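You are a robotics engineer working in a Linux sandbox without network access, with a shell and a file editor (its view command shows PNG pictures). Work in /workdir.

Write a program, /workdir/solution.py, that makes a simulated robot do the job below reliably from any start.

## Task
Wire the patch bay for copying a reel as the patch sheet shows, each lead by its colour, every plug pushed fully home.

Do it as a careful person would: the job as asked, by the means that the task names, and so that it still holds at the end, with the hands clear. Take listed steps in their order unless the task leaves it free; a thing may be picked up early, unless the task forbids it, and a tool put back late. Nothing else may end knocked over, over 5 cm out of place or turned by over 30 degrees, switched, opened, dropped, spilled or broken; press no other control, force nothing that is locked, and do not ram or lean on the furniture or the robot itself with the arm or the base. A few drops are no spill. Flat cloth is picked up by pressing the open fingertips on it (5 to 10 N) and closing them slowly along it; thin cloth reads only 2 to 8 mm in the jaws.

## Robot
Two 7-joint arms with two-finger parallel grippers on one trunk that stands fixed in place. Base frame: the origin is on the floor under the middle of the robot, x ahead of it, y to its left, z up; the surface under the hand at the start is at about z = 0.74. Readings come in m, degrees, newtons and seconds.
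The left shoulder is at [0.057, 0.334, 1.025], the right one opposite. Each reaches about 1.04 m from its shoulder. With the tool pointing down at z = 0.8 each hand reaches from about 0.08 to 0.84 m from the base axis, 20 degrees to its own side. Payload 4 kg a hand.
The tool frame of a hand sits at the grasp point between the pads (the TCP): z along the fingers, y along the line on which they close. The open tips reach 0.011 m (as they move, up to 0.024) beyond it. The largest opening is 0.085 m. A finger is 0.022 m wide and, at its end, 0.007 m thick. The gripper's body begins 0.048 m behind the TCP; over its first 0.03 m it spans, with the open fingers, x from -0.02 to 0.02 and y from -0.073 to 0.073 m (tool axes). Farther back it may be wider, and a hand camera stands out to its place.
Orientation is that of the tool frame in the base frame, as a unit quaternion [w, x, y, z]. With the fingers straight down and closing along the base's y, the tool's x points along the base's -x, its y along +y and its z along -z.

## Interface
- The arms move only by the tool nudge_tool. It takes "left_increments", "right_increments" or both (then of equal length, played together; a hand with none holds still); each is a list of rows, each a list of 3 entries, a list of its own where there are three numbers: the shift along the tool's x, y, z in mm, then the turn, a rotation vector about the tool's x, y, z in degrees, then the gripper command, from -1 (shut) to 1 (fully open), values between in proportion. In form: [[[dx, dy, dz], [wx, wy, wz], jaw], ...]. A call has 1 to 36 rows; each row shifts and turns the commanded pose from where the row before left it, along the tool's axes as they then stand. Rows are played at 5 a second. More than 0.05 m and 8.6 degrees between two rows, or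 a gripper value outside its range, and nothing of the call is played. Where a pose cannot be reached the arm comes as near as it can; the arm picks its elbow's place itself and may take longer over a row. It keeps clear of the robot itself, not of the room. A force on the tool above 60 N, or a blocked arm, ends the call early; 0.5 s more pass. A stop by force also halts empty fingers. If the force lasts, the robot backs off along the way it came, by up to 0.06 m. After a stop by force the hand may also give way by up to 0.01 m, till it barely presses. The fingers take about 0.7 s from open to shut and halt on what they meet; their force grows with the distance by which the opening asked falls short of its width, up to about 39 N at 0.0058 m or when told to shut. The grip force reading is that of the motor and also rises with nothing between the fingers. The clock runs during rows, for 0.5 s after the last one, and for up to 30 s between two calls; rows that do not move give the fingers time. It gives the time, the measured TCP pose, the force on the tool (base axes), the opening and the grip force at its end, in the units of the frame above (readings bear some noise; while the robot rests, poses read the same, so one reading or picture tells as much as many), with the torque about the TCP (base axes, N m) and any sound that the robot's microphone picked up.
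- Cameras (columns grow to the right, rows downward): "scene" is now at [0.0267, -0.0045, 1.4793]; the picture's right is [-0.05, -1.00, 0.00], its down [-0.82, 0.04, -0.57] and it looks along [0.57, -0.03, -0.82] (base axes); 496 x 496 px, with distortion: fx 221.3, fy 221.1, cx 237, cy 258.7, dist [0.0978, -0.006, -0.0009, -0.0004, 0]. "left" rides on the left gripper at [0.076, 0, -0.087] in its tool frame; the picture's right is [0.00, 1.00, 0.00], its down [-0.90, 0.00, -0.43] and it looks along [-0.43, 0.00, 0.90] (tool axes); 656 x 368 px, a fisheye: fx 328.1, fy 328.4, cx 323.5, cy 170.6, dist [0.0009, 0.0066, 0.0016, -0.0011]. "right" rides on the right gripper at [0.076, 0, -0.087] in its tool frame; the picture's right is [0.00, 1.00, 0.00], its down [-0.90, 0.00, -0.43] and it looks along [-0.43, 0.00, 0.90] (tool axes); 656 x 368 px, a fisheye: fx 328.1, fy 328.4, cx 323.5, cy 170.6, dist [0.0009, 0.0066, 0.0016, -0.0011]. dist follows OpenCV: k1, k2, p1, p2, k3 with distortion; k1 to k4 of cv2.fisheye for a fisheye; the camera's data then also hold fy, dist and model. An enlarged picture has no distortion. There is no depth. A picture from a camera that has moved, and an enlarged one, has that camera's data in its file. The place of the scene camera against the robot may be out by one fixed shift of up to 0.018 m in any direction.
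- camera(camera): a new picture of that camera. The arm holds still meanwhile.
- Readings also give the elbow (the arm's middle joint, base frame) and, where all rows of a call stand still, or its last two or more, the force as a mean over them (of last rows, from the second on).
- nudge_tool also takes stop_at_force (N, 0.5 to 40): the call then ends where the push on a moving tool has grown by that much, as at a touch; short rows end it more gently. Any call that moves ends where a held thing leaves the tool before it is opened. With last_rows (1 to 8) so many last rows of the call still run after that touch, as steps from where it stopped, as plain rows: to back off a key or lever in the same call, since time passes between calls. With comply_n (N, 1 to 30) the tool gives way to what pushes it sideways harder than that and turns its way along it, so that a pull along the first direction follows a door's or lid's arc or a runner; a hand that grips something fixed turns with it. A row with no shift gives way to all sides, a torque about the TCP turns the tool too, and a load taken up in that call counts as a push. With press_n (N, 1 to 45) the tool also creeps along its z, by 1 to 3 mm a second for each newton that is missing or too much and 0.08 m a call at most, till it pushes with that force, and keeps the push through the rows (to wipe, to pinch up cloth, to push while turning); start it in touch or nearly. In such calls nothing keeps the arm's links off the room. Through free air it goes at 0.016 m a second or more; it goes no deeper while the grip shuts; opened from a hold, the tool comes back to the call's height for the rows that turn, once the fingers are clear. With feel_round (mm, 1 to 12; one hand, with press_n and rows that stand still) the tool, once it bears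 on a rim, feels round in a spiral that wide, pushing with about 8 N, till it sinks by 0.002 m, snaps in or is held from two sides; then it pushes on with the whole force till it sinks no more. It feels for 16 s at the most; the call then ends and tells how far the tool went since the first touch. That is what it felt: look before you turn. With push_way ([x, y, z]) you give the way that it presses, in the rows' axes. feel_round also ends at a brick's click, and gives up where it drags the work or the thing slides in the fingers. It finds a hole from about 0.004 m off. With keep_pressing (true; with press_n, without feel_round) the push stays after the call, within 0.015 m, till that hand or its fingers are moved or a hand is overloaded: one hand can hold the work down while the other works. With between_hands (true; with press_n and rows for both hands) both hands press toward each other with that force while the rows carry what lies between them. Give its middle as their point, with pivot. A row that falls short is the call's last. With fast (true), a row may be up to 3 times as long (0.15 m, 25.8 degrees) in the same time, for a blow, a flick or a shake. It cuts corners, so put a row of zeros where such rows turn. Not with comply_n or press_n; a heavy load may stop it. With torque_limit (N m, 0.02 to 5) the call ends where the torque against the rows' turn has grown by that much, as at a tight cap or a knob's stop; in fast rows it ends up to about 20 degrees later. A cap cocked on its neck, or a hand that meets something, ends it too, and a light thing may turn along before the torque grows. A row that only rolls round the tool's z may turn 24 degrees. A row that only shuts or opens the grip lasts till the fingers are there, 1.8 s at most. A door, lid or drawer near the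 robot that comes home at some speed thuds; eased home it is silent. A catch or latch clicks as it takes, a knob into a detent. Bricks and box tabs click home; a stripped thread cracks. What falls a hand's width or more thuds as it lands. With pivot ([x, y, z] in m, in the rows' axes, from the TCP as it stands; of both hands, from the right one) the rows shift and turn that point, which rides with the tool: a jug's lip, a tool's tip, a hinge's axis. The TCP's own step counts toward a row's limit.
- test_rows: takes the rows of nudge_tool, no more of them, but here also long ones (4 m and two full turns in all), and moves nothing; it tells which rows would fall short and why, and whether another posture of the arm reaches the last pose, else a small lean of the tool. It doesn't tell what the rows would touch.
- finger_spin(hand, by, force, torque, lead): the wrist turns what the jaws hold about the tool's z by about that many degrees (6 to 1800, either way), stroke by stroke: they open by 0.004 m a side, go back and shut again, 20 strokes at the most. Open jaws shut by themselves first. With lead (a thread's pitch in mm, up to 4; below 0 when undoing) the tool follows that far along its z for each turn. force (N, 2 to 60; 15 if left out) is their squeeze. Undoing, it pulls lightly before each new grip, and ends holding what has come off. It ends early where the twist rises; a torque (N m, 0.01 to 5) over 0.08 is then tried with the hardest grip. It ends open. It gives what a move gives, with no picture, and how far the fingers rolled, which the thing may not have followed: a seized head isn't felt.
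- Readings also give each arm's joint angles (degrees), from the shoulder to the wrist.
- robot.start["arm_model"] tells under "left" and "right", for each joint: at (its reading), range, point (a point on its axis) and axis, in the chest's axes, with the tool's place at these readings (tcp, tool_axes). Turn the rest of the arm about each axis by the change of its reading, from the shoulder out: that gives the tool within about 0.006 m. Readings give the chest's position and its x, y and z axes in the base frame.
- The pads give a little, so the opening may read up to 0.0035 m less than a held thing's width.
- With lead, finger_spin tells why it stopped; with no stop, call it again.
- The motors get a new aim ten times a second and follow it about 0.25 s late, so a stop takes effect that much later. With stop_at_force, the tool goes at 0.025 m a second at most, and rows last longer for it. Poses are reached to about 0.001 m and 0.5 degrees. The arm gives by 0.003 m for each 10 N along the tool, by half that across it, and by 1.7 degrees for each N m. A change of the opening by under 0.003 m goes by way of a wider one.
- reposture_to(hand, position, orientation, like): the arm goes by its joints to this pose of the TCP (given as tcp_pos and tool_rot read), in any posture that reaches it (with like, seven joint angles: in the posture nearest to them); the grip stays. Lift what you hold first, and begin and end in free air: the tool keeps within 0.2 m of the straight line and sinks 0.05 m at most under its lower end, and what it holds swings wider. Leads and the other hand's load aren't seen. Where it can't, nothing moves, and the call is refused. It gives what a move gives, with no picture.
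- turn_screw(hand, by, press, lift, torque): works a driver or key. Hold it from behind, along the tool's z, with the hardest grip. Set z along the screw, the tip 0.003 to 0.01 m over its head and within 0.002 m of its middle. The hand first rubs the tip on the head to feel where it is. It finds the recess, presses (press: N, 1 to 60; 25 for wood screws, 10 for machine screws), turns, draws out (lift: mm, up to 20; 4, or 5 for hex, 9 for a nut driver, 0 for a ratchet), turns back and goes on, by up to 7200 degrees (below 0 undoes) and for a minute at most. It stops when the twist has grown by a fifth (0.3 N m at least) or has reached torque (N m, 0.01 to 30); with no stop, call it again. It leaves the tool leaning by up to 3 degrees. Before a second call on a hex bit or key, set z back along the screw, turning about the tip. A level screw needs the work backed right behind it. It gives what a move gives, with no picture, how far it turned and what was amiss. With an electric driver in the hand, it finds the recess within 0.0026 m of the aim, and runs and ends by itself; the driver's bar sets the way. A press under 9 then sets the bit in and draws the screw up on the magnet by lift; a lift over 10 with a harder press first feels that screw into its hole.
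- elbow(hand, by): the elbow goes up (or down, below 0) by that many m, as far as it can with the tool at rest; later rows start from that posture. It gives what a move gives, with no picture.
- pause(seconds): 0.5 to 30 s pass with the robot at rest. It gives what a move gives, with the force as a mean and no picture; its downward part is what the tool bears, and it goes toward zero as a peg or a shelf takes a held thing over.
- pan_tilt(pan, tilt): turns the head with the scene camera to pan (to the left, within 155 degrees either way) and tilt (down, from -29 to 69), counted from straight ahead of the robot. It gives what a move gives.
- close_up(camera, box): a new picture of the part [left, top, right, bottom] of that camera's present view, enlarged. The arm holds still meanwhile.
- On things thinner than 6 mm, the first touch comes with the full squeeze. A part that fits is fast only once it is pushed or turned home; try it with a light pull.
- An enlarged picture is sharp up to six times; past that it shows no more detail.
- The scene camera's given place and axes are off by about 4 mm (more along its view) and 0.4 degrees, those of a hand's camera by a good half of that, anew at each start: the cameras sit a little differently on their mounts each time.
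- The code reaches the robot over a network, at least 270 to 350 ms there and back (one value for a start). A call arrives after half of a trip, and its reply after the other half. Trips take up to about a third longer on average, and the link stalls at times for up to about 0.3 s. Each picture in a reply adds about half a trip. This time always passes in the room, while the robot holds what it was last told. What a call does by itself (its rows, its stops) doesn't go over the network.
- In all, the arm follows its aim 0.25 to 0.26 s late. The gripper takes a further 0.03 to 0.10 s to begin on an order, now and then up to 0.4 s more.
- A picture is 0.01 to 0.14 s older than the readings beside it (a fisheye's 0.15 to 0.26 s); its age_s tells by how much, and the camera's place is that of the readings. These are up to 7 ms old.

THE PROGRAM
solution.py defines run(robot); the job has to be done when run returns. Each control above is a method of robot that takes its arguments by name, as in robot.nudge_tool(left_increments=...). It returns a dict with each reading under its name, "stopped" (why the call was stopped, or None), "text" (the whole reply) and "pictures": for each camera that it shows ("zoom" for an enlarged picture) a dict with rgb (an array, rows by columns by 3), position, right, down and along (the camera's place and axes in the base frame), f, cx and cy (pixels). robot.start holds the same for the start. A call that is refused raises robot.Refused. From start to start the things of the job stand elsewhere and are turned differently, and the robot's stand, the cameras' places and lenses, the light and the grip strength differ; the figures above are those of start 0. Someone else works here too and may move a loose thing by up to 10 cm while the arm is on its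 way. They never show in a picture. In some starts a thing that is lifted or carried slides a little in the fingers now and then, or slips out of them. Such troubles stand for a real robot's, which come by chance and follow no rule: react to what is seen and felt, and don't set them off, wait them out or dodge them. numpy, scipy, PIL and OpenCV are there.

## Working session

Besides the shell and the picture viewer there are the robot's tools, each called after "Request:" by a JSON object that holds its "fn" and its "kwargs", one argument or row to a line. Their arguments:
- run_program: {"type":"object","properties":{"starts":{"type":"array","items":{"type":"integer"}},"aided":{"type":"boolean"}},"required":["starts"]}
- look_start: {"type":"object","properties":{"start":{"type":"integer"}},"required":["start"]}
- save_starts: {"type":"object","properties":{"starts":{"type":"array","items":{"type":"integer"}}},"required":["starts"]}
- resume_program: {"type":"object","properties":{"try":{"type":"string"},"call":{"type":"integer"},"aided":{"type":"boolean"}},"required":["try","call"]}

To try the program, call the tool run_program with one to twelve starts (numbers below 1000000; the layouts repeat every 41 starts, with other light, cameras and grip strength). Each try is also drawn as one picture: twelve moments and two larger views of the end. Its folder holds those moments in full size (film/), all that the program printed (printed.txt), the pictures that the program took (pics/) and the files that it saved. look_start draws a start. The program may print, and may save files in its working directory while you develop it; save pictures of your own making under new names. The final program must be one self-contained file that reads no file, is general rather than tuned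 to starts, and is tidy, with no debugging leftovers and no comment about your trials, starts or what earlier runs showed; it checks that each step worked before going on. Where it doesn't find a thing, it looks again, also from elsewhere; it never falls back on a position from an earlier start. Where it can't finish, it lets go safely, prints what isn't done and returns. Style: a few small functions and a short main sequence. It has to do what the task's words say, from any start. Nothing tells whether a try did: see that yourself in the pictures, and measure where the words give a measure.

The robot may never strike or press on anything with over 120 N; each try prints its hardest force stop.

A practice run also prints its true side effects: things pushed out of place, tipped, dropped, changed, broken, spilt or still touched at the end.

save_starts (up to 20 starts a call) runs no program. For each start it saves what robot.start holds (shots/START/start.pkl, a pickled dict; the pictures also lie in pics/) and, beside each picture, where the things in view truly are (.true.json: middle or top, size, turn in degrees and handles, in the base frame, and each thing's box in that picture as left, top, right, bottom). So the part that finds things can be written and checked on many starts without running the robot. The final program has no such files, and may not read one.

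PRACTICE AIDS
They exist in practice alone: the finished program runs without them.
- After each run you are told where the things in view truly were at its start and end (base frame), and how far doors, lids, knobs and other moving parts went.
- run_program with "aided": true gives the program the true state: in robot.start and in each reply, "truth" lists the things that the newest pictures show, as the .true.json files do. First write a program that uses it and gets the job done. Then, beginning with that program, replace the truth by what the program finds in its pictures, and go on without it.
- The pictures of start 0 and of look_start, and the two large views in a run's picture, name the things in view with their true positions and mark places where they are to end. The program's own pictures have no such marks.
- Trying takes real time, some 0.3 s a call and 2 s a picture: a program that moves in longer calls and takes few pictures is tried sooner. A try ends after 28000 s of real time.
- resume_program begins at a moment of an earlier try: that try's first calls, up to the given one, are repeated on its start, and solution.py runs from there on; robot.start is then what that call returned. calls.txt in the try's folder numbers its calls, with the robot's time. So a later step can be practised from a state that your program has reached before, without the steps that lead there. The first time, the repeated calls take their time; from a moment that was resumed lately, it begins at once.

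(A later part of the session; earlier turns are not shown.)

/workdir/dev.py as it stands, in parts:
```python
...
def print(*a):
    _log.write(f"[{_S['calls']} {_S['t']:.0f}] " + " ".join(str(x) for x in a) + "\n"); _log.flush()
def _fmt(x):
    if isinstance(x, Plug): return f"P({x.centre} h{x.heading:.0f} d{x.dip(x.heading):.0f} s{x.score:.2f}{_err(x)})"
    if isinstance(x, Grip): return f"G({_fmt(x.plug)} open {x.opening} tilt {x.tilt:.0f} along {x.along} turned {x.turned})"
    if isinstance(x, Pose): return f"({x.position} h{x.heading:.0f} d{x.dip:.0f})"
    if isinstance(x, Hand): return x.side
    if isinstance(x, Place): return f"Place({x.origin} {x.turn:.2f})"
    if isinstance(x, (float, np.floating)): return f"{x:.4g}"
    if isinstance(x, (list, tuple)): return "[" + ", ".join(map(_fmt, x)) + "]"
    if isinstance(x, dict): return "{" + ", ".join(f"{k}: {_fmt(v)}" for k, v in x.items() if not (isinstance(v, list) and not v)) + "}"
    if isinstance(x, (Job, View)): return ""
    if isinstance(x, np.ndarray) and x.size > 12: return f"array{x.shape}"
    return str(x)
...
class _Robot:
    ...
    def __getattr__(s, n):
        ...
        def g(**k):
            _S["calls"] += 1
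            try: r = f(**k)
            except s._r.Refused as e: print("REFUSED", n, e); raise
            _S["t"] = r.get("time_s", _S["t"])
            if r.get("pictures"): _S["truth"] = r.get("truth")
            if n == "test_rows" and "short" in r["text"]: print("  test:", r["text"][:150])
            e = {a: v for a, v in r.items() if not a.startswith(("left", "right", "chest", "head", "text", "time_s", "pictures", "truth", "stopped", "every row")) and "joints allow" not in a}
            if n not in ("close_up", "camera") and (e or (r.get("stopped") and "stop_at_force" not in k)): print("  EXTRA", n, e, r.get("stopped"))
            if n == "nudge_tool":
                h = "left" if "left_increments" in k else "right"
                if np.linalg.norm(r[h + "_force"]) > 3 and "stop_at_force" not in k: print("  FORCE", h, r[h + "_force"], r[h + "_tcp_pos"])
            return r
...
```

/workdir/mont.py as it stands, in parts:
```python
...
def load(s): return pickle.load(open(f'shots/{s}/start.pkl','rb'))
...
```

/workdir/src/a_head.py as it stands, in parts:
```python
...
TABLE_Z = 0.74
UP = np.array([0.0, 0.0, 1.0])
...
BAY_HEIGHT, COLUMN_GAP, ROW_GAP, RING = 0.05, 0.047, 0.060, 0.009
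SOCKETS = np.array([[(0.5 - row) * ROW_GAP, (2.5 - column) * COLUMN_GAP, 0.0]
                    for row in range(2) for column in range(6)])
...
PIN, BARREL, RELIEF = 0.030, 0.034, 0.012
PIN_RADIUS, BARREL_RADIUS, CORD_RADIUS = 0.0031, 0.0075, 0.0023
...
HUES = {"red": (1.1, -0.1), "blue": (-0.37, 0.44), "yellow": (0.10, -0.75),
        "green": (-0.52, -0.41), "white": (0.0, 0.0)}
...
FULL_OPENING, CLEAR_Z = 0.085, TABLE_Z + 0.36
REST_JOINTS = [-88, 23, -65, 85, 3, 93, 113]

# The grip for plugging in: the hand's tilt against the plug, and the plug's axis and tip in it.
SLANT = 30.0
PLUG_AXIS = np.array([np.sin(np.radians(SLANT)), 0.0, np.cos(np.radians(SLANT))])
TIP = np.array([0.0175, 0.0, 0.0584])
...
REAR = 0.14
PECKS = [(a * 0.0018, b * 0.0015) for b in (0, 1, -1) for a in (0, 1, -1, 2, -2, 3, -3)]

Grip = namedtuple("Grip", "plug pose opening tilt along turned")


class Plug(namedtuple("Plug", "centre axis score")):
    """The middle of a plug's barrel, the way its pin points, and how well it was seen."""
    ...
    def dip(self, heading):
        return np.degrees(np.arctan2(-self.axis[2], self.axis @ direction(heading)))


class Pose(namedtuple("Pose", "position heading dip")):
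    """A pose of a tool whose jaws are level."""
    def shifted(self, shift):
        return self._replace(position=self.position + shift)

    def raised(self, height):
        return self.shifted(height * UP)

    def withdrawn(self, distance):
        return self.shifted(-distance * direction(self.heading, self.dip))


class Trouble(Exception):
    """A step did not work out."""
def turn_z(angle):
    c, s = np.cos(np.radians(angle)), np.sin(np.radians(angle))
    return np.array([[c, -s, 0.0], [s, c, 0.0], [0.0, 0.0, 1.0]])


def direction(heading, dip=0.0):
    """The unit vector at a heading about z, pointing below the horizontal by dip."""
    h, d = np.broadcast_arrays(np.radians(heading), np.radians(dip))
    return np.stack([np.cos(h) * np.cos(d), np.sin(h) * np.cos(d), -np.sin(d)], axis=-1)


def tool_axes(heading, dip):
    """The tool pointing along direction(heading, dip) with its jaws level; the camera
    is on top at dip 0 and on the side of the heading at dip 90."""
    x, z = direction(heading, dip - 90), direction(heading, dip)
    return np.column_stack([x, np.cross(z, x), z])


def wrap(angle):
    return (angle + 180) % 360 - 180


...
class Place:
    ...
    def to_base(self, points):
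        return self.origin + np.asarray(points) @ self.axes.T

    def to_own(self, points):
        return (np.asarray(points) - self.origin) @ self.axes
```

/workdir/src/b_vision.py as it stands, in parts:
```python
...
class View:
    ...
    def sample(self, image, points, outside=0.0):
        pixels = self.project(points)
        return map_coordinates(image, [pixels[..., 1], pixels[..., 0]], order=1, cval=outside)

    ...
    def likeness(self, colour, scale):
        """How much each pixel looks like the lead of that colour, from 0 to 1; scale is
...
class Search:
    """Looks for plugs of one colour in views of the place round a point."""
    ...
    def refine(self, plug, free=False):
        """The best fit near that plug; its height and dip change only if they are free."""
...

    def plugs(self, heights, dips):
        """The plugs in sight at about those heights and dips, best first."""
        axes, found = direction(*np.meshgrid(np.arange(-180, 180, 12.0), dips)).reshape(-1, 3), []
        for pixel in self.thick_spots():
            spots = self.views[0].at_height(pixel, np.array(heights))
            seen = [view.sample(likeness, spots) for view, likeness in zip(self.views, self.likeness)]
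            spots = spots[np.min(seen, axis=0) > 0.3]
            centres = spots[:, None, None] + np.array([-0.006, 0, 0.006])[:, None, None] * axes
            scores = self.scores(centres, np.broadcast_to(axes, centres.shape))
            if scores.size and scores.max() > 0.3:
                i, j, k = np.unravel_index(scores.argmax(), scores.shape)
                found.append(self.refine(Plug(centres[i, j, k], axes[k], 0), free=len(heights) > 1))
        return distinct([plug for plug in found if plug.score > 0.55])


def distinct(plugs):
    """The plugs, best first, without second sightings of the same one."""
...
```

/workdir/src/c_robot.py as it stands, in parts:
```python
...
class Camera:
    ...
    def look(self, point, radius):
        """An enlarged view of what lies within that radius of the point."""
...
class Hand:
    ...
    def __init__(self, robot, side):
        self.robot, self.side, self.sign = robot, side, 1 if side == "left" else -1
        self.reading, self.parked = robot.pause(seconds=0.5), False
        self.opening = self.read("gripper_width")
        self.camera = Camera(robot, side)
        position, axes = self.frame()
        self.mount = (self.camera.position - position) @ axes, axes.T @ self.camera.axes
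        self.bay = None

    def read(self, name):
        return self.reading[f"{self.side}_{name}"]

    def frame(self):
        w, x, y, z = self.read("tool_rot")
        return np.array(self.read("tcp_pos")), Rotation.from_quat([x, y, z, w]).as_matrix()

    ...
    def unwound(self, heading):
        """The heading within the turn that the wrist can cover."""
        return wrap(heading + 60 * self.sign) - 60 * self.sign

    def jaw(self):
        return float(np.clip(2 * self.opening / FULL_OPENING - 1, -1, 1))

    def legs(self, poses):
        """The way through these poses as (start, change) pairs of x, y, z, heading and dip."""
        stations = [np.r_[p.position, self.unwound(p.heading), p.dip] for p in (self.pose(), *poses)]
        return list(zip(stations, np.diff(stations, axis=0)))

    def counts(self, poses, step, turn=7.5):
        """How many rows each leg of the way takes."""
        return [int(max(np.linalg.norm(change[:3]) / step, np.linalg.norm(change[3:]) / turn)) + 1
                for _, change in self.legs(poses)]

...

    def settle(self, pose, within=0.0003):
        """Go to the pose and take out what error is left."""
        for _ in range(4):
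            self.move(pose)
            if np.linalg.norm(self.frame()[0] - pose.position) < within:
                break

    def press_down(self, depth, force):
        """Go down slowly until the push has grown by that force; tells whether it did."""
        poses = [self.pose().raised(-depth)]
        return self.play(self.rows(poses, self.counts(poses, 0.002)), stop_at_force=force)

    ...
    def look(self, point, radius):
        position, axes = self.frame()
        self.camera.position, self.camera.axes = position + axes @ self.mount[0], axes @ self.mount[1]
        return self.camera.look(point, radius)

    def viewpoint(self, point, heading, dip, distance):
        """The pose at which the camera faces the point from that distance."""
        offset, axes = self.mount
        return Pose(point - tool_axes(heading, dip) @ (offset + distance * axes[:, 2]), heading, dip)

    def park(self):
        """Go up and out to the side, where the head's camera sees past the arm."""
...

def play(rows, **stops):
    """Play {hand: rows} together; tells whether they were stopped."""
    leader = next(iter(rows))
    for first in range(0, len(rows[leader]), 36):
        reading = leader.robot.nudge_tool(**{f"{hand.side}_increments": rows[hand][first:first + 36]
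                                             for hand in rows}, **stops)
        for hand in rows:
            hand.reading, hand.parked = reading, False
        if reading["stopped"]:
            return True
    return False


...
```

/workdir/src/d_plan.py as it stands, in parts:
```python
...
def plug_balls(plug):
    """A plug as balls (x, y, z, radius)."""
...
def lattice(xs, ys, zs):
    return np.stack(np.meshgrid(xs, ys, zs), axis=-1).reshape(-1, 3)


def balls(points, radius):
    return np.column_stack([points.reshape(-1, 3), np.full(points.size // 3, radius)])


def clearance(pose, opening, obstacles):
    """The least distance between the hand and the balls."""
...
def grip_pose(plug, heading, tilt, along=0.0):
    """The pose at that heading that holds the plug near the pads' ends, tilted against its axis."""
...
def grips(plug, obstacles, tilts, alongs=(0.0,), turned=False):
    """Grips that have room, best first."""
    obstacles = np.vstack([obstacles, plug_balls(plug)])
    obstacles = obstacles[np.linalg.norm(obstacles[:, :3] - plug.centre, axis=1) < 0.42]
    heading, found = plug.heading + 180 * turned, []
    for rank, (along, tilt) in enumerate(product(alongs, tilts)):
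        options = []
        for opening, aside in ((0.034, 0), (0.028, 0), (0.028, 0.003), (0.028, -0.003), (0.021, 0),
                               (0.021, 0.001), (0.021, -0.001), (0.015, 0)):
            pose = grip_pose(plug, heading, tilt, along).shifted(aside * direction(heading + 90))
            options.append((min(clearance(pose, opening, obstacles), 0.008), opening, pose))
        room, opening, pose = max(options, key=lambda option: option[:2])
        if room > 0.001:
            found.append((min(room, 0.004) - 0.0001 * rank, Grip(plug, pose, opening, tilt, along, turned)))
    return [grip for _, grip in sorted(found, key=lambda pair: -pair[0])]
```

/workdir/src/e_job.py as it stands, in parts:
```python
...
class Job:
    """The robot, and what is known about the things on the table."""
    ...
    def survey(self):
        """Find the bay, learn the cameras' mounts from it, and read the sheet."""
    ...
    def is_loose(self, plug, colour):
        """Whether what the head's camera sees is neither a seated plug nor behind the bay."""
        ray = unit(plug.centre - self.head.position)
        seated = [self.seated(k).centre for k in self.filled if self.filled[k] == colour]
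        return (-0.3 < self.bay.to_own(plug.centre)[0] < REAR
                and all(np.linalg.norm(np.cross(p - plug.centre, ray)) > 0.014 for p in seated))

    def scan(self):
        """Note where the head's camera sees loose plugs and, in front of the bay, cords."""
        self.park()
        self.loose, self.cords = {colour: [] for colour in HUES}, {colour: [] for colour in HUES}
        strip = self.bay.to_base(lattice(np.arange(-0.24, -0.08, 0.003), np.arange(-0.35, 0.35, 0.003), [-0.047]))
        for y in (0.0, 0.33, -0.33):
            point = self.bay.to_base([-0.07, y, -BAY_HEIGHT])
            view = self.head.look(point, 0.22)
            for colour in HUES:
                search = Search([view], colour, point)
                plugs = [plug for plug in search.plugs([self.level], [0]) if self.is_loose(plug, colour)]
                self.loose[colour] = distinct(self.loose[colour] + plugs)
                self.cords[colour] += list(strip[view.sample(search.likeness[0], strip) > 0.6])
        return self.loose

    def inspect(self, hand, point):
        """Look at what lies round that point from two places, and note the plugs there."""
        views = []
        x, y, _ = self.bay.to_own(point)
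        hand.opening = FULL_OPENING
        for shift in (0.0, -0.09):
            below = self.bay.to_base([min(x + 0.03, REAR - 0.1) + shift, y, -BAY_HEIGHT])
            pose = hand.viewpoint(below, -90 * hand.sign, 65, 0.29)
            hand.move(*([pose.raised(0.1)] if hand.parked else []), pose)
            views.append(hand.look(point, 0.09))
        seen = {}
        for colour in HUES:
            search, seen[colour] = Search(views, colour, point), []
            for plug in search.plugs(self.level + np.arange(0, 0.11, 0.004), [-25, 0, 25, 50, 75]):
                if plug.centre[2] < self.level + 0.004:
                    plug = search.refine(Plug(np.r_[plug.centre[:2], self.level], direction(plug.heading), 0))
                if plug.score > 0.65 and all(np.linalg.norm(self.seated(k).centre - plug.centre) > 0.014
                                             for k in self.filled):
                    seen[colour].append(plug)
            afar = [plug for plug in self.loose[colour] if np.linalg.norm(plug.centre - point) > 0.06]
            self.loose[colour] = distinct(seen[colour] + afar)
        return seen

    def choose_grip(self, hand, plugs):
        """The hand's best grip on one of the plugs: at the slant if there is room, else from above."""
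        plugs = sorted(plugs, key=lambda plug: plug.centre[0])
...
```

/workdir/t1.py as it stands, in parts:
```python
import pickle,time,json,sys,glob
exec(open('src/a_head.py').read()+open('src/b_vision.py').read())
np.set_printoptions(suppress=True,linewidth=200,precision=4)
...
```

View /workdir/v/a.png

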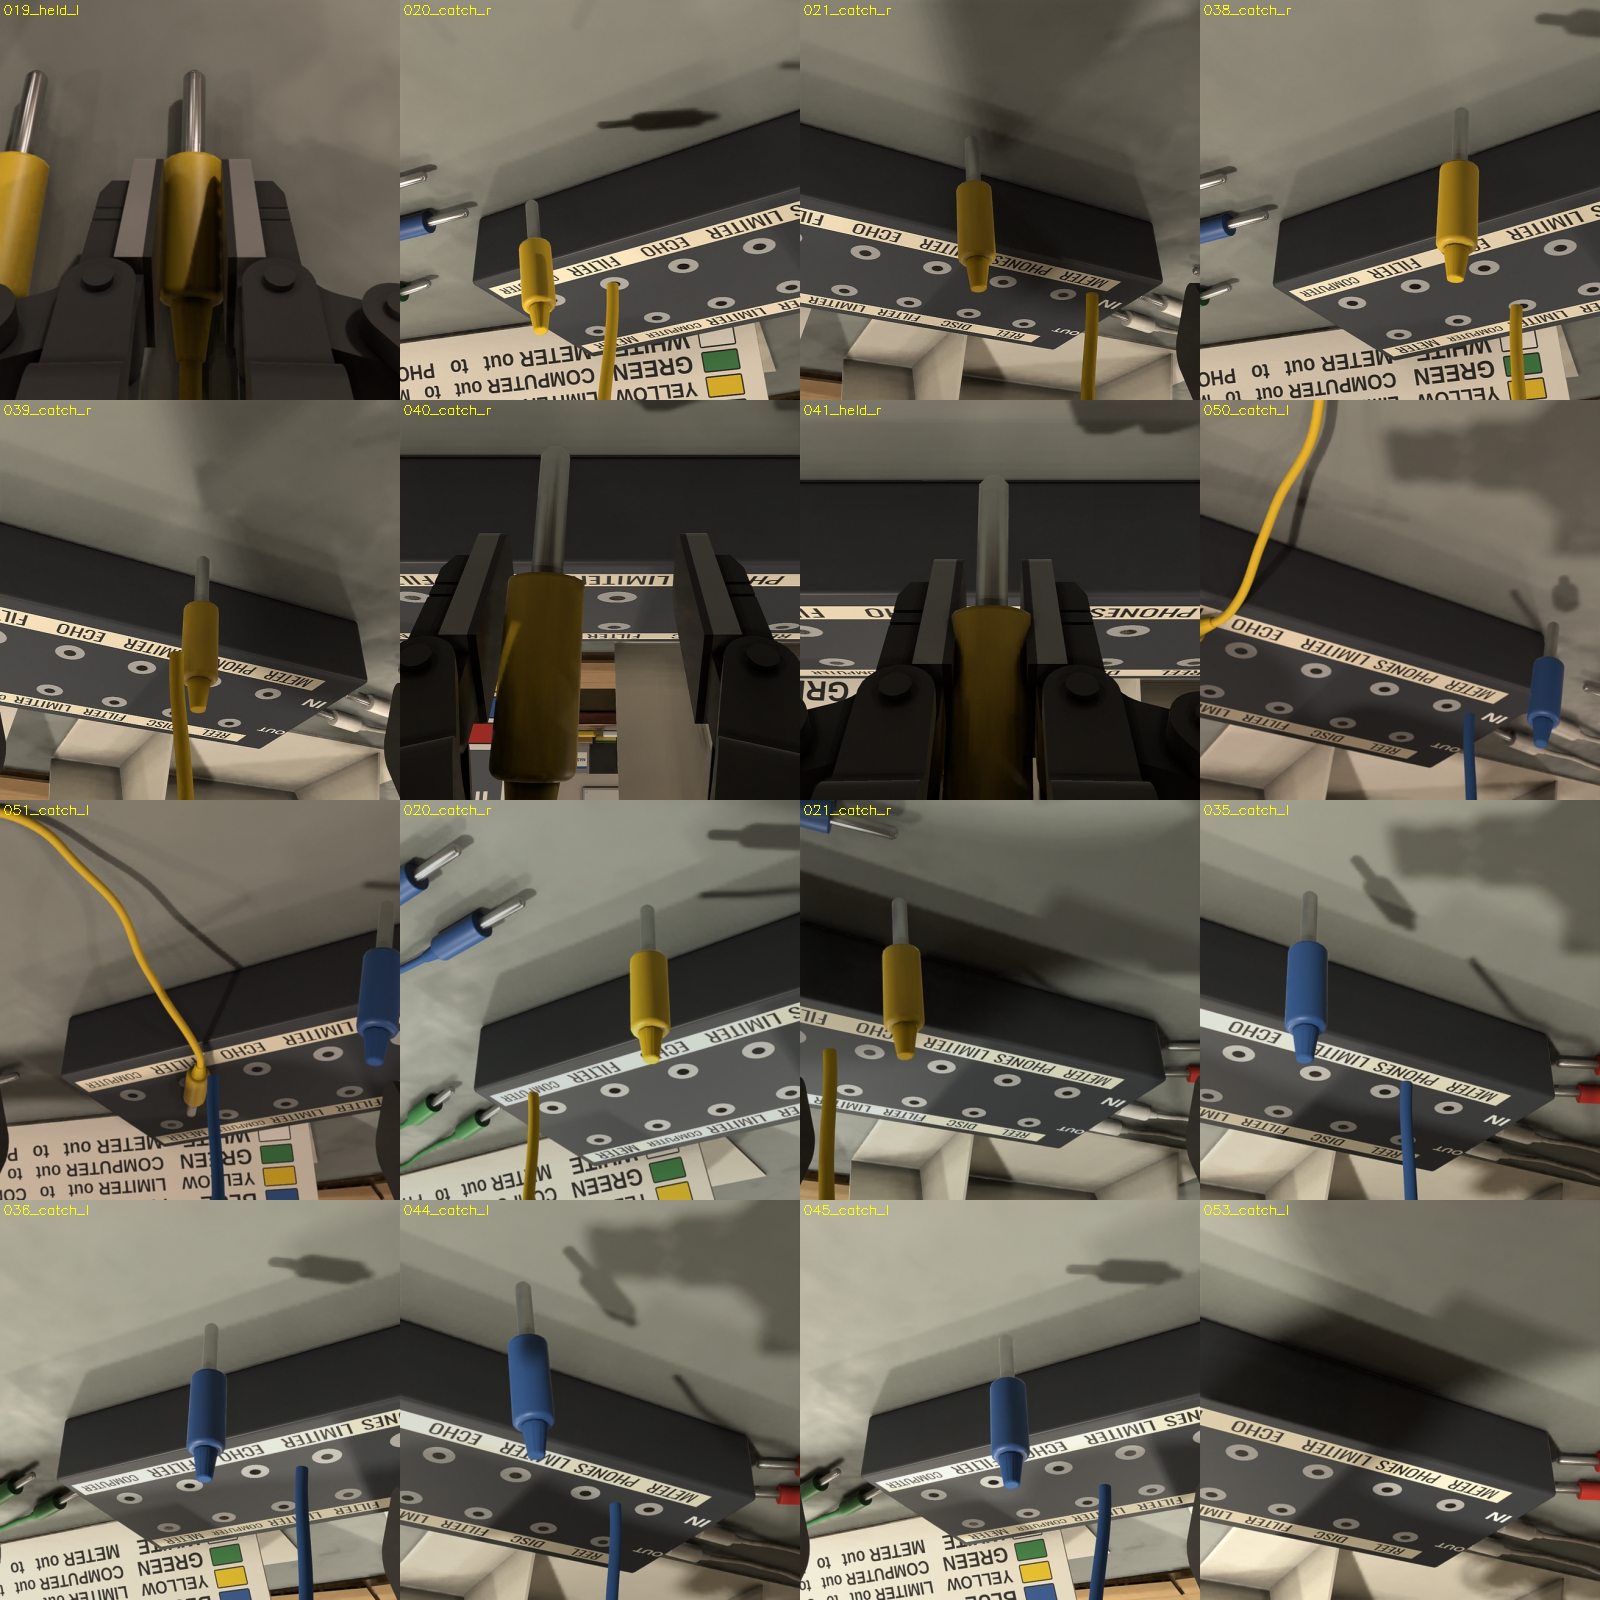

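```bash
cd /workdir; cp src/e_job.py old_twohand.py; cat shots/0/pics/000_scene.true.json | python -c "
import json,sys
d=json.load(sys.stdin)
d=d if isinstance(d,list) else d.get('things',d)
for t in d[:20]: print(str(t)[:260])
"; grep -h "test:" runs/01[456]_start*/log.txt | cut -c1-170 | sed 's/.*test://' | sort | uniq -c | sort -rn | head -12; grep -h "EXTRA\|REFUSED" runs/01[456]_start*/log.txt | sed 's/^\[[0-9 ]*\]//' | cut -c1-200 | sort | uniq -c | sort -rn | head -20
```

```text
{'name': 'patch lead', 'centre': [0.495, 0.366, 0.743], 'corners': [[0.515, 0.445, 0.742], [0.481, 0.447, 0.742], [0.473, 0.272, 0.747], [0.517, 0.272, 0.747]], 'top_z': 0.747, 'box': [107, 266, 158, 280]}
{'name': 'jack plug', 'centre': [0.473, 0.236, 0.747], 'size': [0.015, 0.015, 0.076], 'yaw': 165.0, 'tilt': 90, 'foot_top_z': [0.74, 0.755], 'box': [156, 273, 177, 278]}
{'name': 'jack plug', 'centre': [0.517, 0.236, 0.747], 'size': [0.015, 0.015, 0.076], 'yaw': 107.0, 'tilt': 90, 'foot_top_z': [0.74, 0.755], 'box': [158, 264, 177, 268]}
{'name': 'patch lead', 'centre': [0.424, -0.348, 0.743], 'corners': [[0.412, -0.253, 0.747], [0.402, -0.42, 0.742], [0.434, -0.427, 0.742], [0.456, -0.257, 0.747]], 'top_z': 0.747, 'box': [296, 273, 345, 287]}
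{'name': 'jack plug', 'centre': [0.415, -0.217, 0.747], 'size': [0.015, 0.015, 0.076], 'yaw': 53.0, 'tilt': 90, 'foot_top_z': [0.74, 0.755], 'box': [277, 281, 297, 285]}
{'name': 'jack plug', 'centre': [0.459, -0.221, 0.747], 'size': [0.015, 0.015, 0.076], 'yaw': 155.0, 'tilt': 90, 'foot_top_z': [0.74, 0.755], 'box': [276, 271, 296, 275]}
{'name': 'patch lead', 'centre': [0.359, 0.299, 0.743], 'corners': [[0.359, 0.374, 0.742], [0.322, 0.368, 0.742], [0.363, 0.203, 0.747], [0.405, 0.215, 0.747]], 'top_z': 0.747, 'box': [117, 291, 171, 318]}
{'name': 'jack plug', 'centre': [0.372, 0.169, 0.747], 'size': [0.015, 0.015, 0.076], 'yaw': 161.0, 'tilt': 90, 'foot_top_z': [0.74, 0.755], 'box': [171, 295, 193, 303]}
{'name': 'jack plug', 'centre': [0.415, 0.18, 0.747], 'size': [0.015, 0.015, 0.076], 'yaw': 178.0, 'tilt': 90, 'foot_top_z': [0.74, 0.755], 'box': [169, 285, 191, 292]}
{'name': 'patch lead', 'centre': [0.512, -0.442, 0.743], 'corners': [[0.531, -0.348, 0.747], [0.487, -0.349, 0.747], [0.496, -0.522, 0.742], [0.529, -0.521, 0.742]], 'top_z': 0.747, 'box': [314, 254, 362, 266]}
{'name': 'jack plug', 'centre': [0.485, -0.314, 0.747], 'size': [0.015, 0.015, 0.076], 'yaw': 169.0, 'tilt': 90, 'foot_top_z': [0.74, 0.755], 'box': [298, 264, 317, 269]}
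{'name': 'jack plug', 'centre': [0.529, -0.312, 0.747], 'size': [0.015, 0.015, 0.076], 'yaw': 90.0, 'tilt': 90, 'foot_top_z': [0.74, 0.755], 'box': [296, 255, 314, 259]}
{'name': 'patch lead', 'centre': [0.627, 0.348, 0.743], 'corners': [[0.626, 0.424, 0.742], [0.589, 0.261, 0.747], [0.632, 0.253, 0.747], [0.658, 0.421, 0.742]], 'top_z': 0.747, 'box': [124, 238, 167, 252]}
{'name': 'jack plug', 'centre': [0.582, 0.225, 0.747], 'size': [0.015, 0.015, 0.076], 'yaw': 71.0, 'tilt': 90, 'foot_top_z': [0.74, 0.755], 'box': [163, 250, 181, 254]}
{'name': 'jack plug', 'centre': [0.625, 0.218, 0.747], 'size': [0.015, 0.015, 0.076], 'yaw': 153.0, 'tilt': 90, 'foot_top_z': [0.74, 0.755], 'box': [167, 242, 184, 246]}
{'name': 'patch sheet', 'centre': [0.728, -0.297, 0.873], 'size': [0.42, 0.193, 0.265], 'yaw': -102.0, 'tilt': 0, 'foot_top_z': [0.74, 1.005], 'box': [243, 154, 369, 244]}
      1  right hand would fall short: row 6, 7 (row 6: joint 6 at its end (1 is at the shoulder); short by 0.016 m and 37.0 degrees; no clear posture reaches t
      1  right hand would fall short: row 6, 7 (row 6: joint 6 at its end (1 is at the shoulder); short by 0.016 m and 35.0 degrees; no clear posture reaches t
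      1  right hand would fall short: row 2, 3, 4 (row 2: the arm would meet the other arm; short by 0.116 m and 13.0 degrees; no clear posture reaches the las
      1  right hand would fall short: row 2, 3, 4 (row 2: the arm would meet the other arm; short by 0.108 m and 8.0 degrees; no clear posture reaches the last
      1  right hand would fall short: row 2, 3, 4 (row 2: the arm would meet the other arm; short by 0.101 m and 5.0 degrees; no clear posture reaches the last
      1  right hand would fall short: row 2, 3, 4 (row 2: the arm would meet the other arm; short by 0.092 m and 4.0 degrees; no clear posture reaches the last
      1  right hand would fall short: row 2, 3 (row 2: the arm would meet the other arm; short by 0.083 m and 6.0 degrees; another posture of the arm reaches t
      1  right hand would fall short: row 2 (row 2: the arm would meet the other arm; short by 0.052 m and 2.0 degrees; another posture of the arm reaches the 
      1  left hand would fall short: row 2, 3 (row 2: joint 4 at its end (1 is at the shoulder); short by 0.05 m and 38.0 degrees; no clear posture reaches the
      1  left hand would fall short: row 2, 3 (row 2: joint 4 at its end (1 is at the shoulder); short by 0.029 m and 30.0 degrees; no clear posture reaches th
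      1  left hand would fall short: row 2, 3 (row 2: joint 4 at its end (1 is at the shoulder); short by 0.008 m and 5.0 degrees; another posture of the arm r
      1  left hand would fall short: row 2, 3 (row 2: joint 4 at its end (1 is at the shoulder); short by 0.006 m and 4.0 degrees; another posture of the arm r
     32    EXTRA nudge_tool {'heard': 'thud'} None
     10    EXTRA nudge_tool {'heard': 'snap'} None
      5    EXTRA nudge_tool {'heard': 'thud, thud'} None
      2    EXTRA reposture_to {'heard': 'thud, thud, thud, thud'} None
      1    EXTRA reposture_to {'heard': 'thud, thud'} None
      1    EXTRA nudge_tool {} stopped in row 14 (left hand): the held thing left the tool; the commanded pose is now the measured one
      1    EXTRA nudge_tool {} stopped in row 11 (left hand): the held thing left the tool; the commanded pose is now the measured one
      1    EXTRA nudge_tool {} stopped in row 10 (right hand): the held thing left the tool; the commanded pose is now the measured one
      1    EXTRA nudge_tool {'heard': 'thud, thud, thud'} None
```

```bash
cd /workdir; python - <<'E'
import pickle
s=pickle.load(open('shots/0/start.pkl','rb'))
for j in s['arm_model']['left']['joints'] if 'joints' in s['arm_model']['left'] else s['arm_model']['left']: print(j)
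print(s.keys())
E
cat sc.sh; ls runs/016_start3 | grep -v pkl; ls runs/016_start3/film
```

```text
at
range
point
axis
slides
tcp
tool_axes
dict_keys(['stopped', 'text', 'time_s', 'left_tcp_pos', 'left_tool_rot', 'left_force', 'left_wrist_torque', 'left_gripper_width', 'left_finger_force', 'left_joint angles', 'left_elbow', 'right_tcp_pos', 'right_tool_rot', 'right_force', 'right_wrist_torque', 'right_gripper_width', 'right_finger_force', 'right_joint angles', 'right_elbow', 'chest position', 'chest axes', 'head pan, tilt', 'pictures', 'arm_model'])
#!/bin/bash
# sc.sh run : the middle scan pictures of a run
ls runs/$1/*_scan_s.pkl | awk 'NR%3==1'
calls.txt
film
film.png
log.txt
pics
printed.txt
solution.py
00_0s.png
01_23s.png
02_55s.png
03_83s.png
04_111s.png
05_146s.png
06_204s.png
07_255s.png
08_317s.png
09_401s.png
10_526s.png
11_640s.png
```

```bash
cd /workdir; grep -B7 "held thing left" runs/01[456]_start*/log.txt | grep -v "  pic" | cut -c1-220; python - <<'E'
import pickle
s=pickle.load(open('/workdir/shots/0/start.pkl','rb'))
print(s['arm_model']['left']['range'])
E
```

```text
runs/015_start2/log.txt-[273 532]   relook 0.9844605539483019 [ 0.3391 -0.4805  0.    ] -0.0039019317666770803
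runs/015_start2/log.txt-[279 540]   grip left 0.0 0.0064 33.4 ([0.5028 0.0824 0.7709] h-70 d60) [0.0, -0.4, 0.3] [-10  50 -36 114  10   5  49]
runs/015_start2/log.txt-[280 540] > put_down [left, [([0.5026 0.0821 0.7647] h290 d60), 0.015, 60, 0.032, True], green]
runs/015_start2/log.txt-[280 540] > free_spot [left, [([0.5026 0.0821 0.7647] h290 d60), 0.015, 60, 0.032, True], green]
runs/015_start2/log.txt-[280 540] < free_spot P([ 0.4961 -0.0408  0.746 ] h-90 d0 s1.00 e[-10, 60, -12]) cpu 0.1
runs/015_start2/log.txt:[281 544]   EXTRA nudge_tool {} stopped in row 11 (left hand): the held thing left the tool; the commanded pose is now the measured one
--
runs/016_start0/log.txt-[137 236] peck (0.0, 0.0) 10.5 [-0.3, -0.2, -0.8]
runs/016_start0/log.txt-[138 239] home 24.6 [0.1, -0.3, 2.2] None
runs/016_start0/log.txt-[139 241]   grip right 0.026 0.0268 1.0 ([ 0.5109 -0.159   0.8244] h-175 d120) [-0.2, -0.1, 0.6] [ 12  34 -22 126 106  23  56]
runs/016_start0/log.txt-[142 249] > held [left]
runs/016_start0/log.txt-[143 249] > upright [left, 3]
runs/016_start0/log.txt-[144 249] < upright ([ 0.5705 -0.0663  0.8488] h-175 d120) cpu 0.0
runs/016_start0/log.txt:[145 252]   EXTRA nudge_tool {} stopped in row 10 (right hand): the held thing left the tool; the commanded pose is now the measured one
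--
runs/016_start1/log.txt-[256 467] > take [left, G(P([0.4626 0.065  0.7521] h-31 d-31 s0.74 e[-2, -1, 9]) open 0.028 tilt 111 along 0.0 turned False), white]
runs/016_start1/log.txt-[258 473]   relook 0.72 [-0.4361  1.2613  0.    ]
runs/016_start1/log.txt-[264 482]   grip left 0.0 0.014 36.8 ([0.4624 0.0644 0.7733] h-31 d80) [-1.4, -0.5, 2.4] [ 28  40  -8 110  16  21 -18]
runs/016_start1/log.txt-[264 482] > held [left]
runs/016_start1/log.txt-[265 482] > put_down [left, G(P([0.4626 0.065  0.7521] h-31 d-31 s0.74 e[0, 1, 10]) open 0.028 tilt 111 along 0.0 turned False), white]
runs/016_start1/log.txt:[266 487]   EXTRA nudge_tool {} stopped in row 14 (left hand): the held thing left the tool; the commanded pose is now the measured one
[[-175.0, 175.0], [-126.0, 126.0], [-175.0, 175.0], [2.0, 145.0], [-175.0, 175.0], [-117.0, 117.0], [-175.0, 175.0]]
```

```bash
cd /workdir; python - <<'E'
import re
h=open('src/a_head.py').read()
h=h.replace('''REST_JOINTS = [-88, 23, -65, 85, 3, 93, 113]
''','''REST_JOINTS = [-88, 23, -65, 85, 3, 93, 113]
SHOULDER, HAND_LENGTH, WRIST_SPAN = np.array([0.057, 0.334, 1.025]), 0.31, (0.27, 0.71)
''')
h=h.replace('''Grip = namedtuple("Grip", "plug pose opening tilt along turned")
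''','''Grip = namedtuple("Grip", "plug pose opening tilt along turned")
Target = namedtuple("Target", "socket mouth")
''')
open('src/a_head.py','w').write(h)

c=open('src/c_robot.py').read()
a=c.index('    def legs(self'); b=c.index('    def settle(')
c=c[:a]+'''    def rows(self, poses, step, turn=7.5):
        """The rows that lead through these poses in steps of that length and turn at most."""
        stations = [np.r_[p.position, self.unwound(p.heading), p.dip] for p in (self.pose(), *poses)]
        (position, axes), rows = self.frame(), []
        for start, change in zip(stations, np.diff(stations, axis=0)):
            count = int(max(np.linalg.norm(change[:3]) / step, np.linalg.norm(change[3:]) / turn)) + 1
            for between in start + np.arange(1, count + 1)[:, None] / count * change:
                new_axes = tool_axes(*between[3:])
                spin = Rotation.from_matrix(axes.T @ new_axes).as_rotvec(degrees=True)
                rows.append([(1000 * (between[:3] - position) @ axes).tolist(), spin.tolist(), self.jaw()])
                position, axes = between[:3], new_axes
        return rows

    def play(self, rows, **stops):
        """Play the rows; tells whether they were stopped."""
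        self.parked = False
        for first in range(0, len(rows), 36):
            self.reading = self.robot.nudge_tool(**{f"{self.side}_increments": rows[first:first + 36]}, **stops)
            self.sounds += self.reading.get("heard") or ""
            if self.reading["stopped"]:
                return True
        return False

    def move(self, *poses, step=0.04, **stops):
        """Go through free air by way of these poses."""
        stopped = self.play(self.rows(poses, step), **stops)
        if stopped or np.linalg.norm(self.frame()[0] - poses[-1].position) > 0.015:
            raise Trouble(f"the {self.side} hand did not get where it was sent")

    def carry(self, *poses):
        """Move slowly, and stop if the cord catches on something."""
        self.move(*poses, stop_at_force=6)

    def spans(self, *poses):
        """Whether the wrist is neither too near to the shoulder nor too far from it."""
        shoulder = SHOULDER * [1, self.sign, 1]
        return all(WRIST_SPAN[0] < np.linalg.norm(pose.withdrawn(HAND_LENGTH).position - shoulder) < WRIST_SPAN[1]
                   for pose in poses)

    def reaches(self, *poses):
        rows = self.rows(poses, 0.25, 60)
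        return (self.spans(*poses)
                and "short" not in self.robot.test_rows(**{f"{self.side}_increments": rows})["text"])

'''+c[b:]
c=c.replace('''        poses = [self.pose().raised(-depth)]
        return self.play(self.rows(poses, self.counts(poses, 0.002)), stop_at_force=force)''','''        return self.play(self.rows([self.pose().raised(-depth)], 0.002), stop_at_force=force)''')
c=c.replace('''self.reading, self.parked = robot.pause(seconds=0.5), False''','''self.reading, self.parked, self.sounds = robot.pause(seconds=0.5), False, ""''')
c=c[:c.index('\n\ndef play(rows')]
open('src/c_robot.py','w').write(c)

d=open('src/d_plan.py').read()
d=d.replace('''((0.034, 0), (0.028, 0), (0.028, 0.003), (0.028, -0.003), (0.021, 0),
                               (0.021, 0.001), (0.021, -0.001), (0.015, 0)):''','''((0.022, 0), (0.020, 0), (0.020, 0.001), (0.020, -0.001), (0.015, 0)):''')
d+='''

def way_down(grip):
    """The poses that lead down to the grip."""
    return [grip.pose.raised(0.15), grip.pose.raised(0.045)]


def way_to_spot(start, down):
    """The poses that bring a plug out in front of the bay and down to just over the table."""
    up = start.raised(max(TABLE_Z + 0.1 - start.position[2], 0.04))
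    out = up._replace(position=np.r_[down.position[0], up.position[1:]])
    return [up, out, down.raised(0.06), down.raised(0.015)]


def way_to_socket(start, mouth):
    """The poses that bring a plug from the table to just over a socket."""
    return [start.raised(0.13), mouth.raised(0.08), mouth.raised(0.02)]
'''
open('src/d_plan.py','w').write(d)

e=open('src/e_job.py').read()
e=e[:e.index('    def scan(self)')]+'''    def scan(self):
        """Note where the head's camera sees loose plugs and, in front of the bay, cords."""
        self.park()
        self.loose, self.cords = {colour: [] for colour in HUES}, {colour: [] for colour in HUES}
        strip = self.bay.to_base(lattice(np.arange(-0.24, -0.08, 0.003), np.arange(-0.35, 0.35, 0.003), [-0.047]))
        for y in (0.0, 0.33, -0.33):
            point = self.bay.to_base([-0.07, y, -BAY_HEIGHT])
            view = self.head.look(point, 0.22)
            for colour in HUES:
                search = Search([view], colour, point)
                plugs = [plug for plug in search.plugs([self.level], [0], 0.4) if self.is_loose(plug, colour)]
                self.loose[colour] = distinct(self.loose[colour] + plugs)
                self.cords[colour] += list(strip[view.sample(search.likeness[0], strip) > 0.6])

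    def inspect(self, hand, point):
        """Look at what lies round that point from two places, and note the plugs there."""
        views = []
        x, y, _ = self.bay.to_own(point)
        hand.opening = FULL_OPENING
        for shift in (0.0, -0.09):
            below = self.bay.to_base([min(x + 0.03, REAR - 0.1), y, -BAY_HEIGHT])
            below[0] = max(below[0], 0.42) + shift
            pose = hand.viewpoint(below, -90 * hand.sign, 65, 0.29)
            hand.move(*([pose.raised(0.1)] if hand.parked else []), pose)
            views.append(hand.look(point, 0.09))
        seen = {}
        for colour in HUES:
            search, seen[colour] = Search(views, colour, point), []
            for plug in search.plugs(self.level + np.arange(0, 0.11, 0.004), [-25, 0, 25, 50, 75], 0.55):
                if plug.centre[2] < self.level + 0.004:
                    plug = search.refine(Plug(np.r_[plug.centre[:2], self.level], direction(plug.heading), 0))
                if plug.score > 0.65 and all(np.linalg.norm(self.seated(k).centre - plug.centre) > 0.014
                                             for k in self.filled):
                    seen[colour].append(plug)
            afar = [plug for plug in self.loose[colour] if np.linalg.norm(plug.centre - point) > 0.06]
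            self.loose[colour] = distinct(seen[colour] + afar)
        return seen

    def empty_sockets(self, colour):
        return [socket for socket in self.wiring[colour] if socket not in self.filled]

    def targets(self, hand, colour):
        """Poses in which the hand holds the pin's tip at the mouth of one of that lead's
        empty sockets, best first."""
        seated = [plug_balls(self.seated(k)) for k in self.filled]
        cords = [balls(self.seated(k).centre + 0.04 * UP, 0.003) for k in self.filled]
        obstacles, options = np.vstack(seated + cords + [np.zeros((1, 4))]), []
        for socket, turn in product(self.empty_sockets(colour), range(135, 230, 15)):
            heading = self.bay.turn - turn * hand.sign
            mouth = Pose(hand.bay.to_base(SOCKETS[socket]) - tool_axes(heading, SLANT + 90) @ TIP, heading, SLANT + 90)
            room = min(clearance(mouth.raised(-PIN), 0.024, obstacles), 0.01)
            if room > 0.002 and hand.spans(mouth.raised(0.08), mouth.raised(-PIN), mouth.withdrawn(0.1)):
                merit = room - abs(turn - 180) / 20000 + 0.1 * hand.sign * SOCKETS[socket][1] + 0.05 * SOCKETS[socket][0]
                options.append((merit, Target(socket, mouth)))
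        return [target for _, target in sorted(options, key=lambda option: -option[0])]

    def spots(self, hand, colour, near):
        """Places in front of the bay where the hand can grip a plug at the slant, best first."""
        clutter = np.array([p for other in HUES if other != colour for p in self.cords[other]] + [np.zeros(3)])
        options = []
        for x, y in product((-0.165, -0.19), np.arange(-0.24, 0.25, 0.02)):
            spot = Plug(self.bay.to_base([x, y, BARREL_RADIUS - BAY_HEIGHT]),
                        direction(self.bay.turn - 90 * hand.sign), 1.0)
            line = spot.centre + np.linspace(-0.06, 0.05, 12)[:, None] * spot.axis
            room = min(np.linalg.norm(line[:, None] - clutter, axis=2).min(), 0.04)
            if hand.spans(*[grip_pose(spot, spot.heading, tilt) for tilt in (SLANT, 80)]):
                options.append((np.linalg.norm(near - line[0]) - 3 * room, spot))
        return [spot for _, spot in sorted(options, key=lambda option: option[0])]

    def all_grips(self, hand, plugs):
        """The hand's grips on the plugs, best first: at the slant if there is room, else from above."""
        plugs = sorted(plugs, key=lambda plug: plug.centre[0] - 0.5 * plug.score)
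        around = [self.obstacles(but=plug) for plug in plugs]
        for plug, obstacles in zip(plugs, around):
            if plug.axis[2] == 0 and abs(wrap(plug.heading + 90 * hand.sign)) < 80:
                yield from grips(plug, obstacles, [SLANT])
        for alongs, turned in product(([0.0], [-0.01, 0.01, 0.032]), (False, True)):
            for plug, obstacles in zip(plugs, around):
                lean = plug.dip(plug.heading) * (-1 if turned else 1)
                tilts = [np.clip(dip - lean, 50, 130) for dip in (80, 60, 100)]
                yield from grips(plug, obstacles, tilts, alongs, turned)

    def plan(self, hand, colour, plugs):
        """A grip on one of the plugs, a spot to put it down at unless it is gripped at the slant,
        and a target for it unless the hand can only move it; None if there is no such way."""
        targets = self.targets(hand, colour)[:2]
        anchors = [self.seated(k).centre for k in self.filled if self.filled[k] == colour]
        options = [grip for grip in self.all_grips(hand, plugs) if hand.spans(grip.pose)][:8]
        options = [grip for grip in options if hand.reaches(*way_down(grip), grip.pose)]
        for grip in options:
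            if grip.tilt == SLANT:
                ways = [(None, [grip.pose])]
            else:
                spots = self.spots(hand, colour, (anchors + [grip.plug.centre])[0])[:7:3]
                ways = [(spot, [grip.pose, *way_to_spot(grip.pose, put_pose(grip, spot)),
                                grip_pose(spot, spot.heading, SLANT)]) for spot in spots if not grip.turned]
            for (spot, way), target in product(ways, targets):
                if hand.reaches(way_down(grip)[0], *way, *way_to_socket(way[-1], target.mouth)[:2],
                                target.mouth.raised(-PIN), target.mouth.withdrawn(0.1)):
                    return grip, spot, target
        for grip, spot in product(options, self.spots(hand, colour, np.array([0.0, 0.05 * hand.sign, TABLE_Z]))[:7:3]):
            if hand.reaches(way_down(grip)[0], grip.pose, *way_to_spot(grip.pose, put_pose(grip, spot))):
                return grip, spot, None
        return None

    def hands_for(self, plug, colour):
        """The hands that reach the plug, the better suited one first."""
        def merit(hand):
            lies_well = abs(wrap(plug.heading + 90 * hand.sign)) < 70
            return bool(self.targets(hand, colour)), lies_well, hand.sign * plug.centre[1]

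        able = [hand for hand in self.hands
                if any(hand.spans(grip_pose(plug, plug.heading, tilt)) for tilt in (60, 80, 100))]
        return sorted(able, key=merit, reverse=True)

    def find(self, colour):
        """A hand, and its plan for a loose plug of that colour."""
        self.scan()
        for rough in self.loose[colour][:3]:
            for hand in self.hands_for(rough, colour):
                self.hands[hand.sign > 0].park()
                plugs = self.inspect(hand, rough.centre)[colour][:2]
                if not plugs:
                    break
                plan = self.plan(hand, colour, plugs)
                if plan:
                    return hand, *plan
        raise Trouble(f"no {colour} plug can be found that a hand can grip")

    def take(self, hand, grip, colour):
        """Go down to the plug, see that it is still there, and grip it."""
        hand.opening = grip.opening + 0.015
        hand.move(*way_down(grip))
        now = Search([hand.look(grip.plug.centre, 0.05)], colour, grip.plug.centre).refine(grip.plug)
        print("  relook", round(now.score, 2), 1000 * (now.centre - grip.plug.centre), wrap(now.heading - grip.plug.heading))
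        if now.score < 0.5 or np.linalg.norm(now.centre - grip.plug.centre) > 0.005:
            raise Trouble(f"the {colour} plug has moved")
        hand.opening = grip.opening
        hand.settle(grip.pose.raised(0.018), 0.0006)
        hand.press_down(0.021 if grip.plug.axis[2] == 0 else 0.019, 3)
        self.close(hand, colour, 0.004 if grip.along > BARREL / 2 else 0.012)

    def close(self, hand, colour, least=0.012):
        width = hand.grip(0.0)
        self.held(hand)
        if not least < width < 0.0165:
            raise Trouble(f"the {colour} plug is not in the jaws")

    def held(self, hand):
        position, axes = hand.frame()
        hand.look(position + axes @ (TIP - 0.038 * PLUG_AXIS), 0.045)

    def put_down(self, hand, grip, spot):
        """Lay the held plug down at the spot."""
        hand.carry(*way_to_spot(hand.pose(), put_pose(grip, spot)))
        hand.press_down(0.018, 3)

    def regrip(self, hand, grip, spot, colour):
        """Tilt the hand to the slant with the plug lying loose between the pads, and grip again."""
        hand.grip(0.019)
        hand.move(*[grip_pose(spot, spot.heading, tilt).raised(0.003) for tilt in np.linspace(grip.tilt, SLANT, 5)])
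        now = Search([hand.look(spot.centre, 0.045)], colour, spot.centre).refine(spot)
        print("  relook", round(now.score, 2), 1000 * (now.centre - spot.centre))
        hand.settle(grip_pose(spot, spot.heading, SLANT).raised(0.003), 0.0006)
        hand.press_down(0.006, 3)
        self.close(hand, colour)

    def insert(self, hand, mouth):
        """Push the plug, which is held over its socket, home."""
        self.held(hand)
        hand.sounds = ""
        for offset in PECKS:
            hand.settle(mouth.raised(0.004).shifted(turn_z(mouth.heading) @ [*offset, 0]))
            hand.press_down(0.014, 9)
            depth = mouth.position[2] - hand.frame()[0][2]
            print("peck", offset, round(1000 * depth, 1), hand.read("force"))
            if depth > 0.005:
                break
            hand.move(hand.pose().raised(0.005))
        else:
            raise Trouble("the pin does not find its socket")
        hand.press_down(PIN - depth + 0.008, 22)
        print("home", round(1000 * (mouth.position[2] - hand.frame()[0][2]), 1), hand.read("force"), hand.sounds)
        if "snap" not in hand.sounds:
            raise Trouble("the plug does not snap home")

    def release(self, hand):
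        hand.grip(0.026)
        hand.move(hand.pose().withdrawn(0.1) if hand.pose().dip > 60 else hand.pose().raised(0.1), step=0.025)

    def plug_in(self, colour):
        """Bring a loose plug of that colour into its socket, or at least to a better place."""
        hand, grip, spot, target = self.find(colour)
        try:
            self.take(hand, grip, colour)
            if spot:
                self.put_down(hand, grip, spot)
            if spot and target:
                self.regrip(hand, grip, spot, colour)
                grip = grip._replace(tilt=SLANT, along=0.0)
            if target:
                hand.carry(*way_to_socket(hand.pose(), target.mouth))
                self.insert(hand, target.mouth)
                self.filled[target.socket] = colour
        except Trouble:
            if hand.opening == 0 and hand.read("gripper_width") > 0.003 and hand.frame()[0][2] > TABLE_Z + 0.05:
                self.put_down(hand, grip, self.spots(hand, colour, hand.frame()[0])[0])
            raise
        finally:
            self.release(hand)


def run(robot):
    job = Job(robot)
    job.survey()
    for colour in ("yellow", "blue", "red", "white", "green") * 2:
        for _ in range(4):
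            try:
                if job.empty_sockets(colour):
                    job.plug_in(colour)
            except Trouble as trouble:
                print("Not done:", trouble)
    job.scan()
    print("FILLED", len(job.filled))
'''
open('src/e_job.py','w').write(e)
d=open('src/d_plan.py').read()
d=d.replace('''def way_down(grip)''','''def put_pose(grip, spot):
    """The pose in which a plug held by that grip lies at the spot."""
    return grip_pose(spot, spot.heading + 180 * grip.turned, grip.tilt, grip.along)


def way_down(grip)''')
open('src/d_plan.py','w').write(d)
v=open('src/b_vision.py').read()
v=v.replace('def plugs(self, heights, dips):','def plugs(self, heights, dips, least):').replace('if plug.score > 0.55])','if plug.score > least])')
open('src/b_vision.py','w').write(v)
m=open('mk.sh').read()
m=re.sub(r'_TRACE="[^"]*"','_TRACE="survey inspect plan take insert plug_in put_down regrip check"',m)
open('mk.sh','w').write(m)
d=open('dev.py').read()
d=d.replace('''    if isinstance(x, Pose)''','''    if isinstance(x, Target): return f"T{x.socket}{_fmt(x.mouth)}"
    if isinstance(x, Pose)''')
d=d.replace('''if n not in ("close_up", "camera") and (e or (r.get("stopped") and "stop_at_force" not in k))''','''if n not in ("close_up", "camera") and (e or (r.get("stopped") and (k.get("stop_at_force", 6) == 6 or "left the" in r["stopped"])))''')
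d=d.replace('''if np.linalg.norm(r[h + "_force"]) > 3 and "stop_at_force" not in k''','''if np.linalg.norm(r[h + "_force"]) > 3 and k.get("stop_at_force", 6) == 6''')
open('dev.py','w').write(d)
E
./mk.sh && echo ok
```

```text
ok
```

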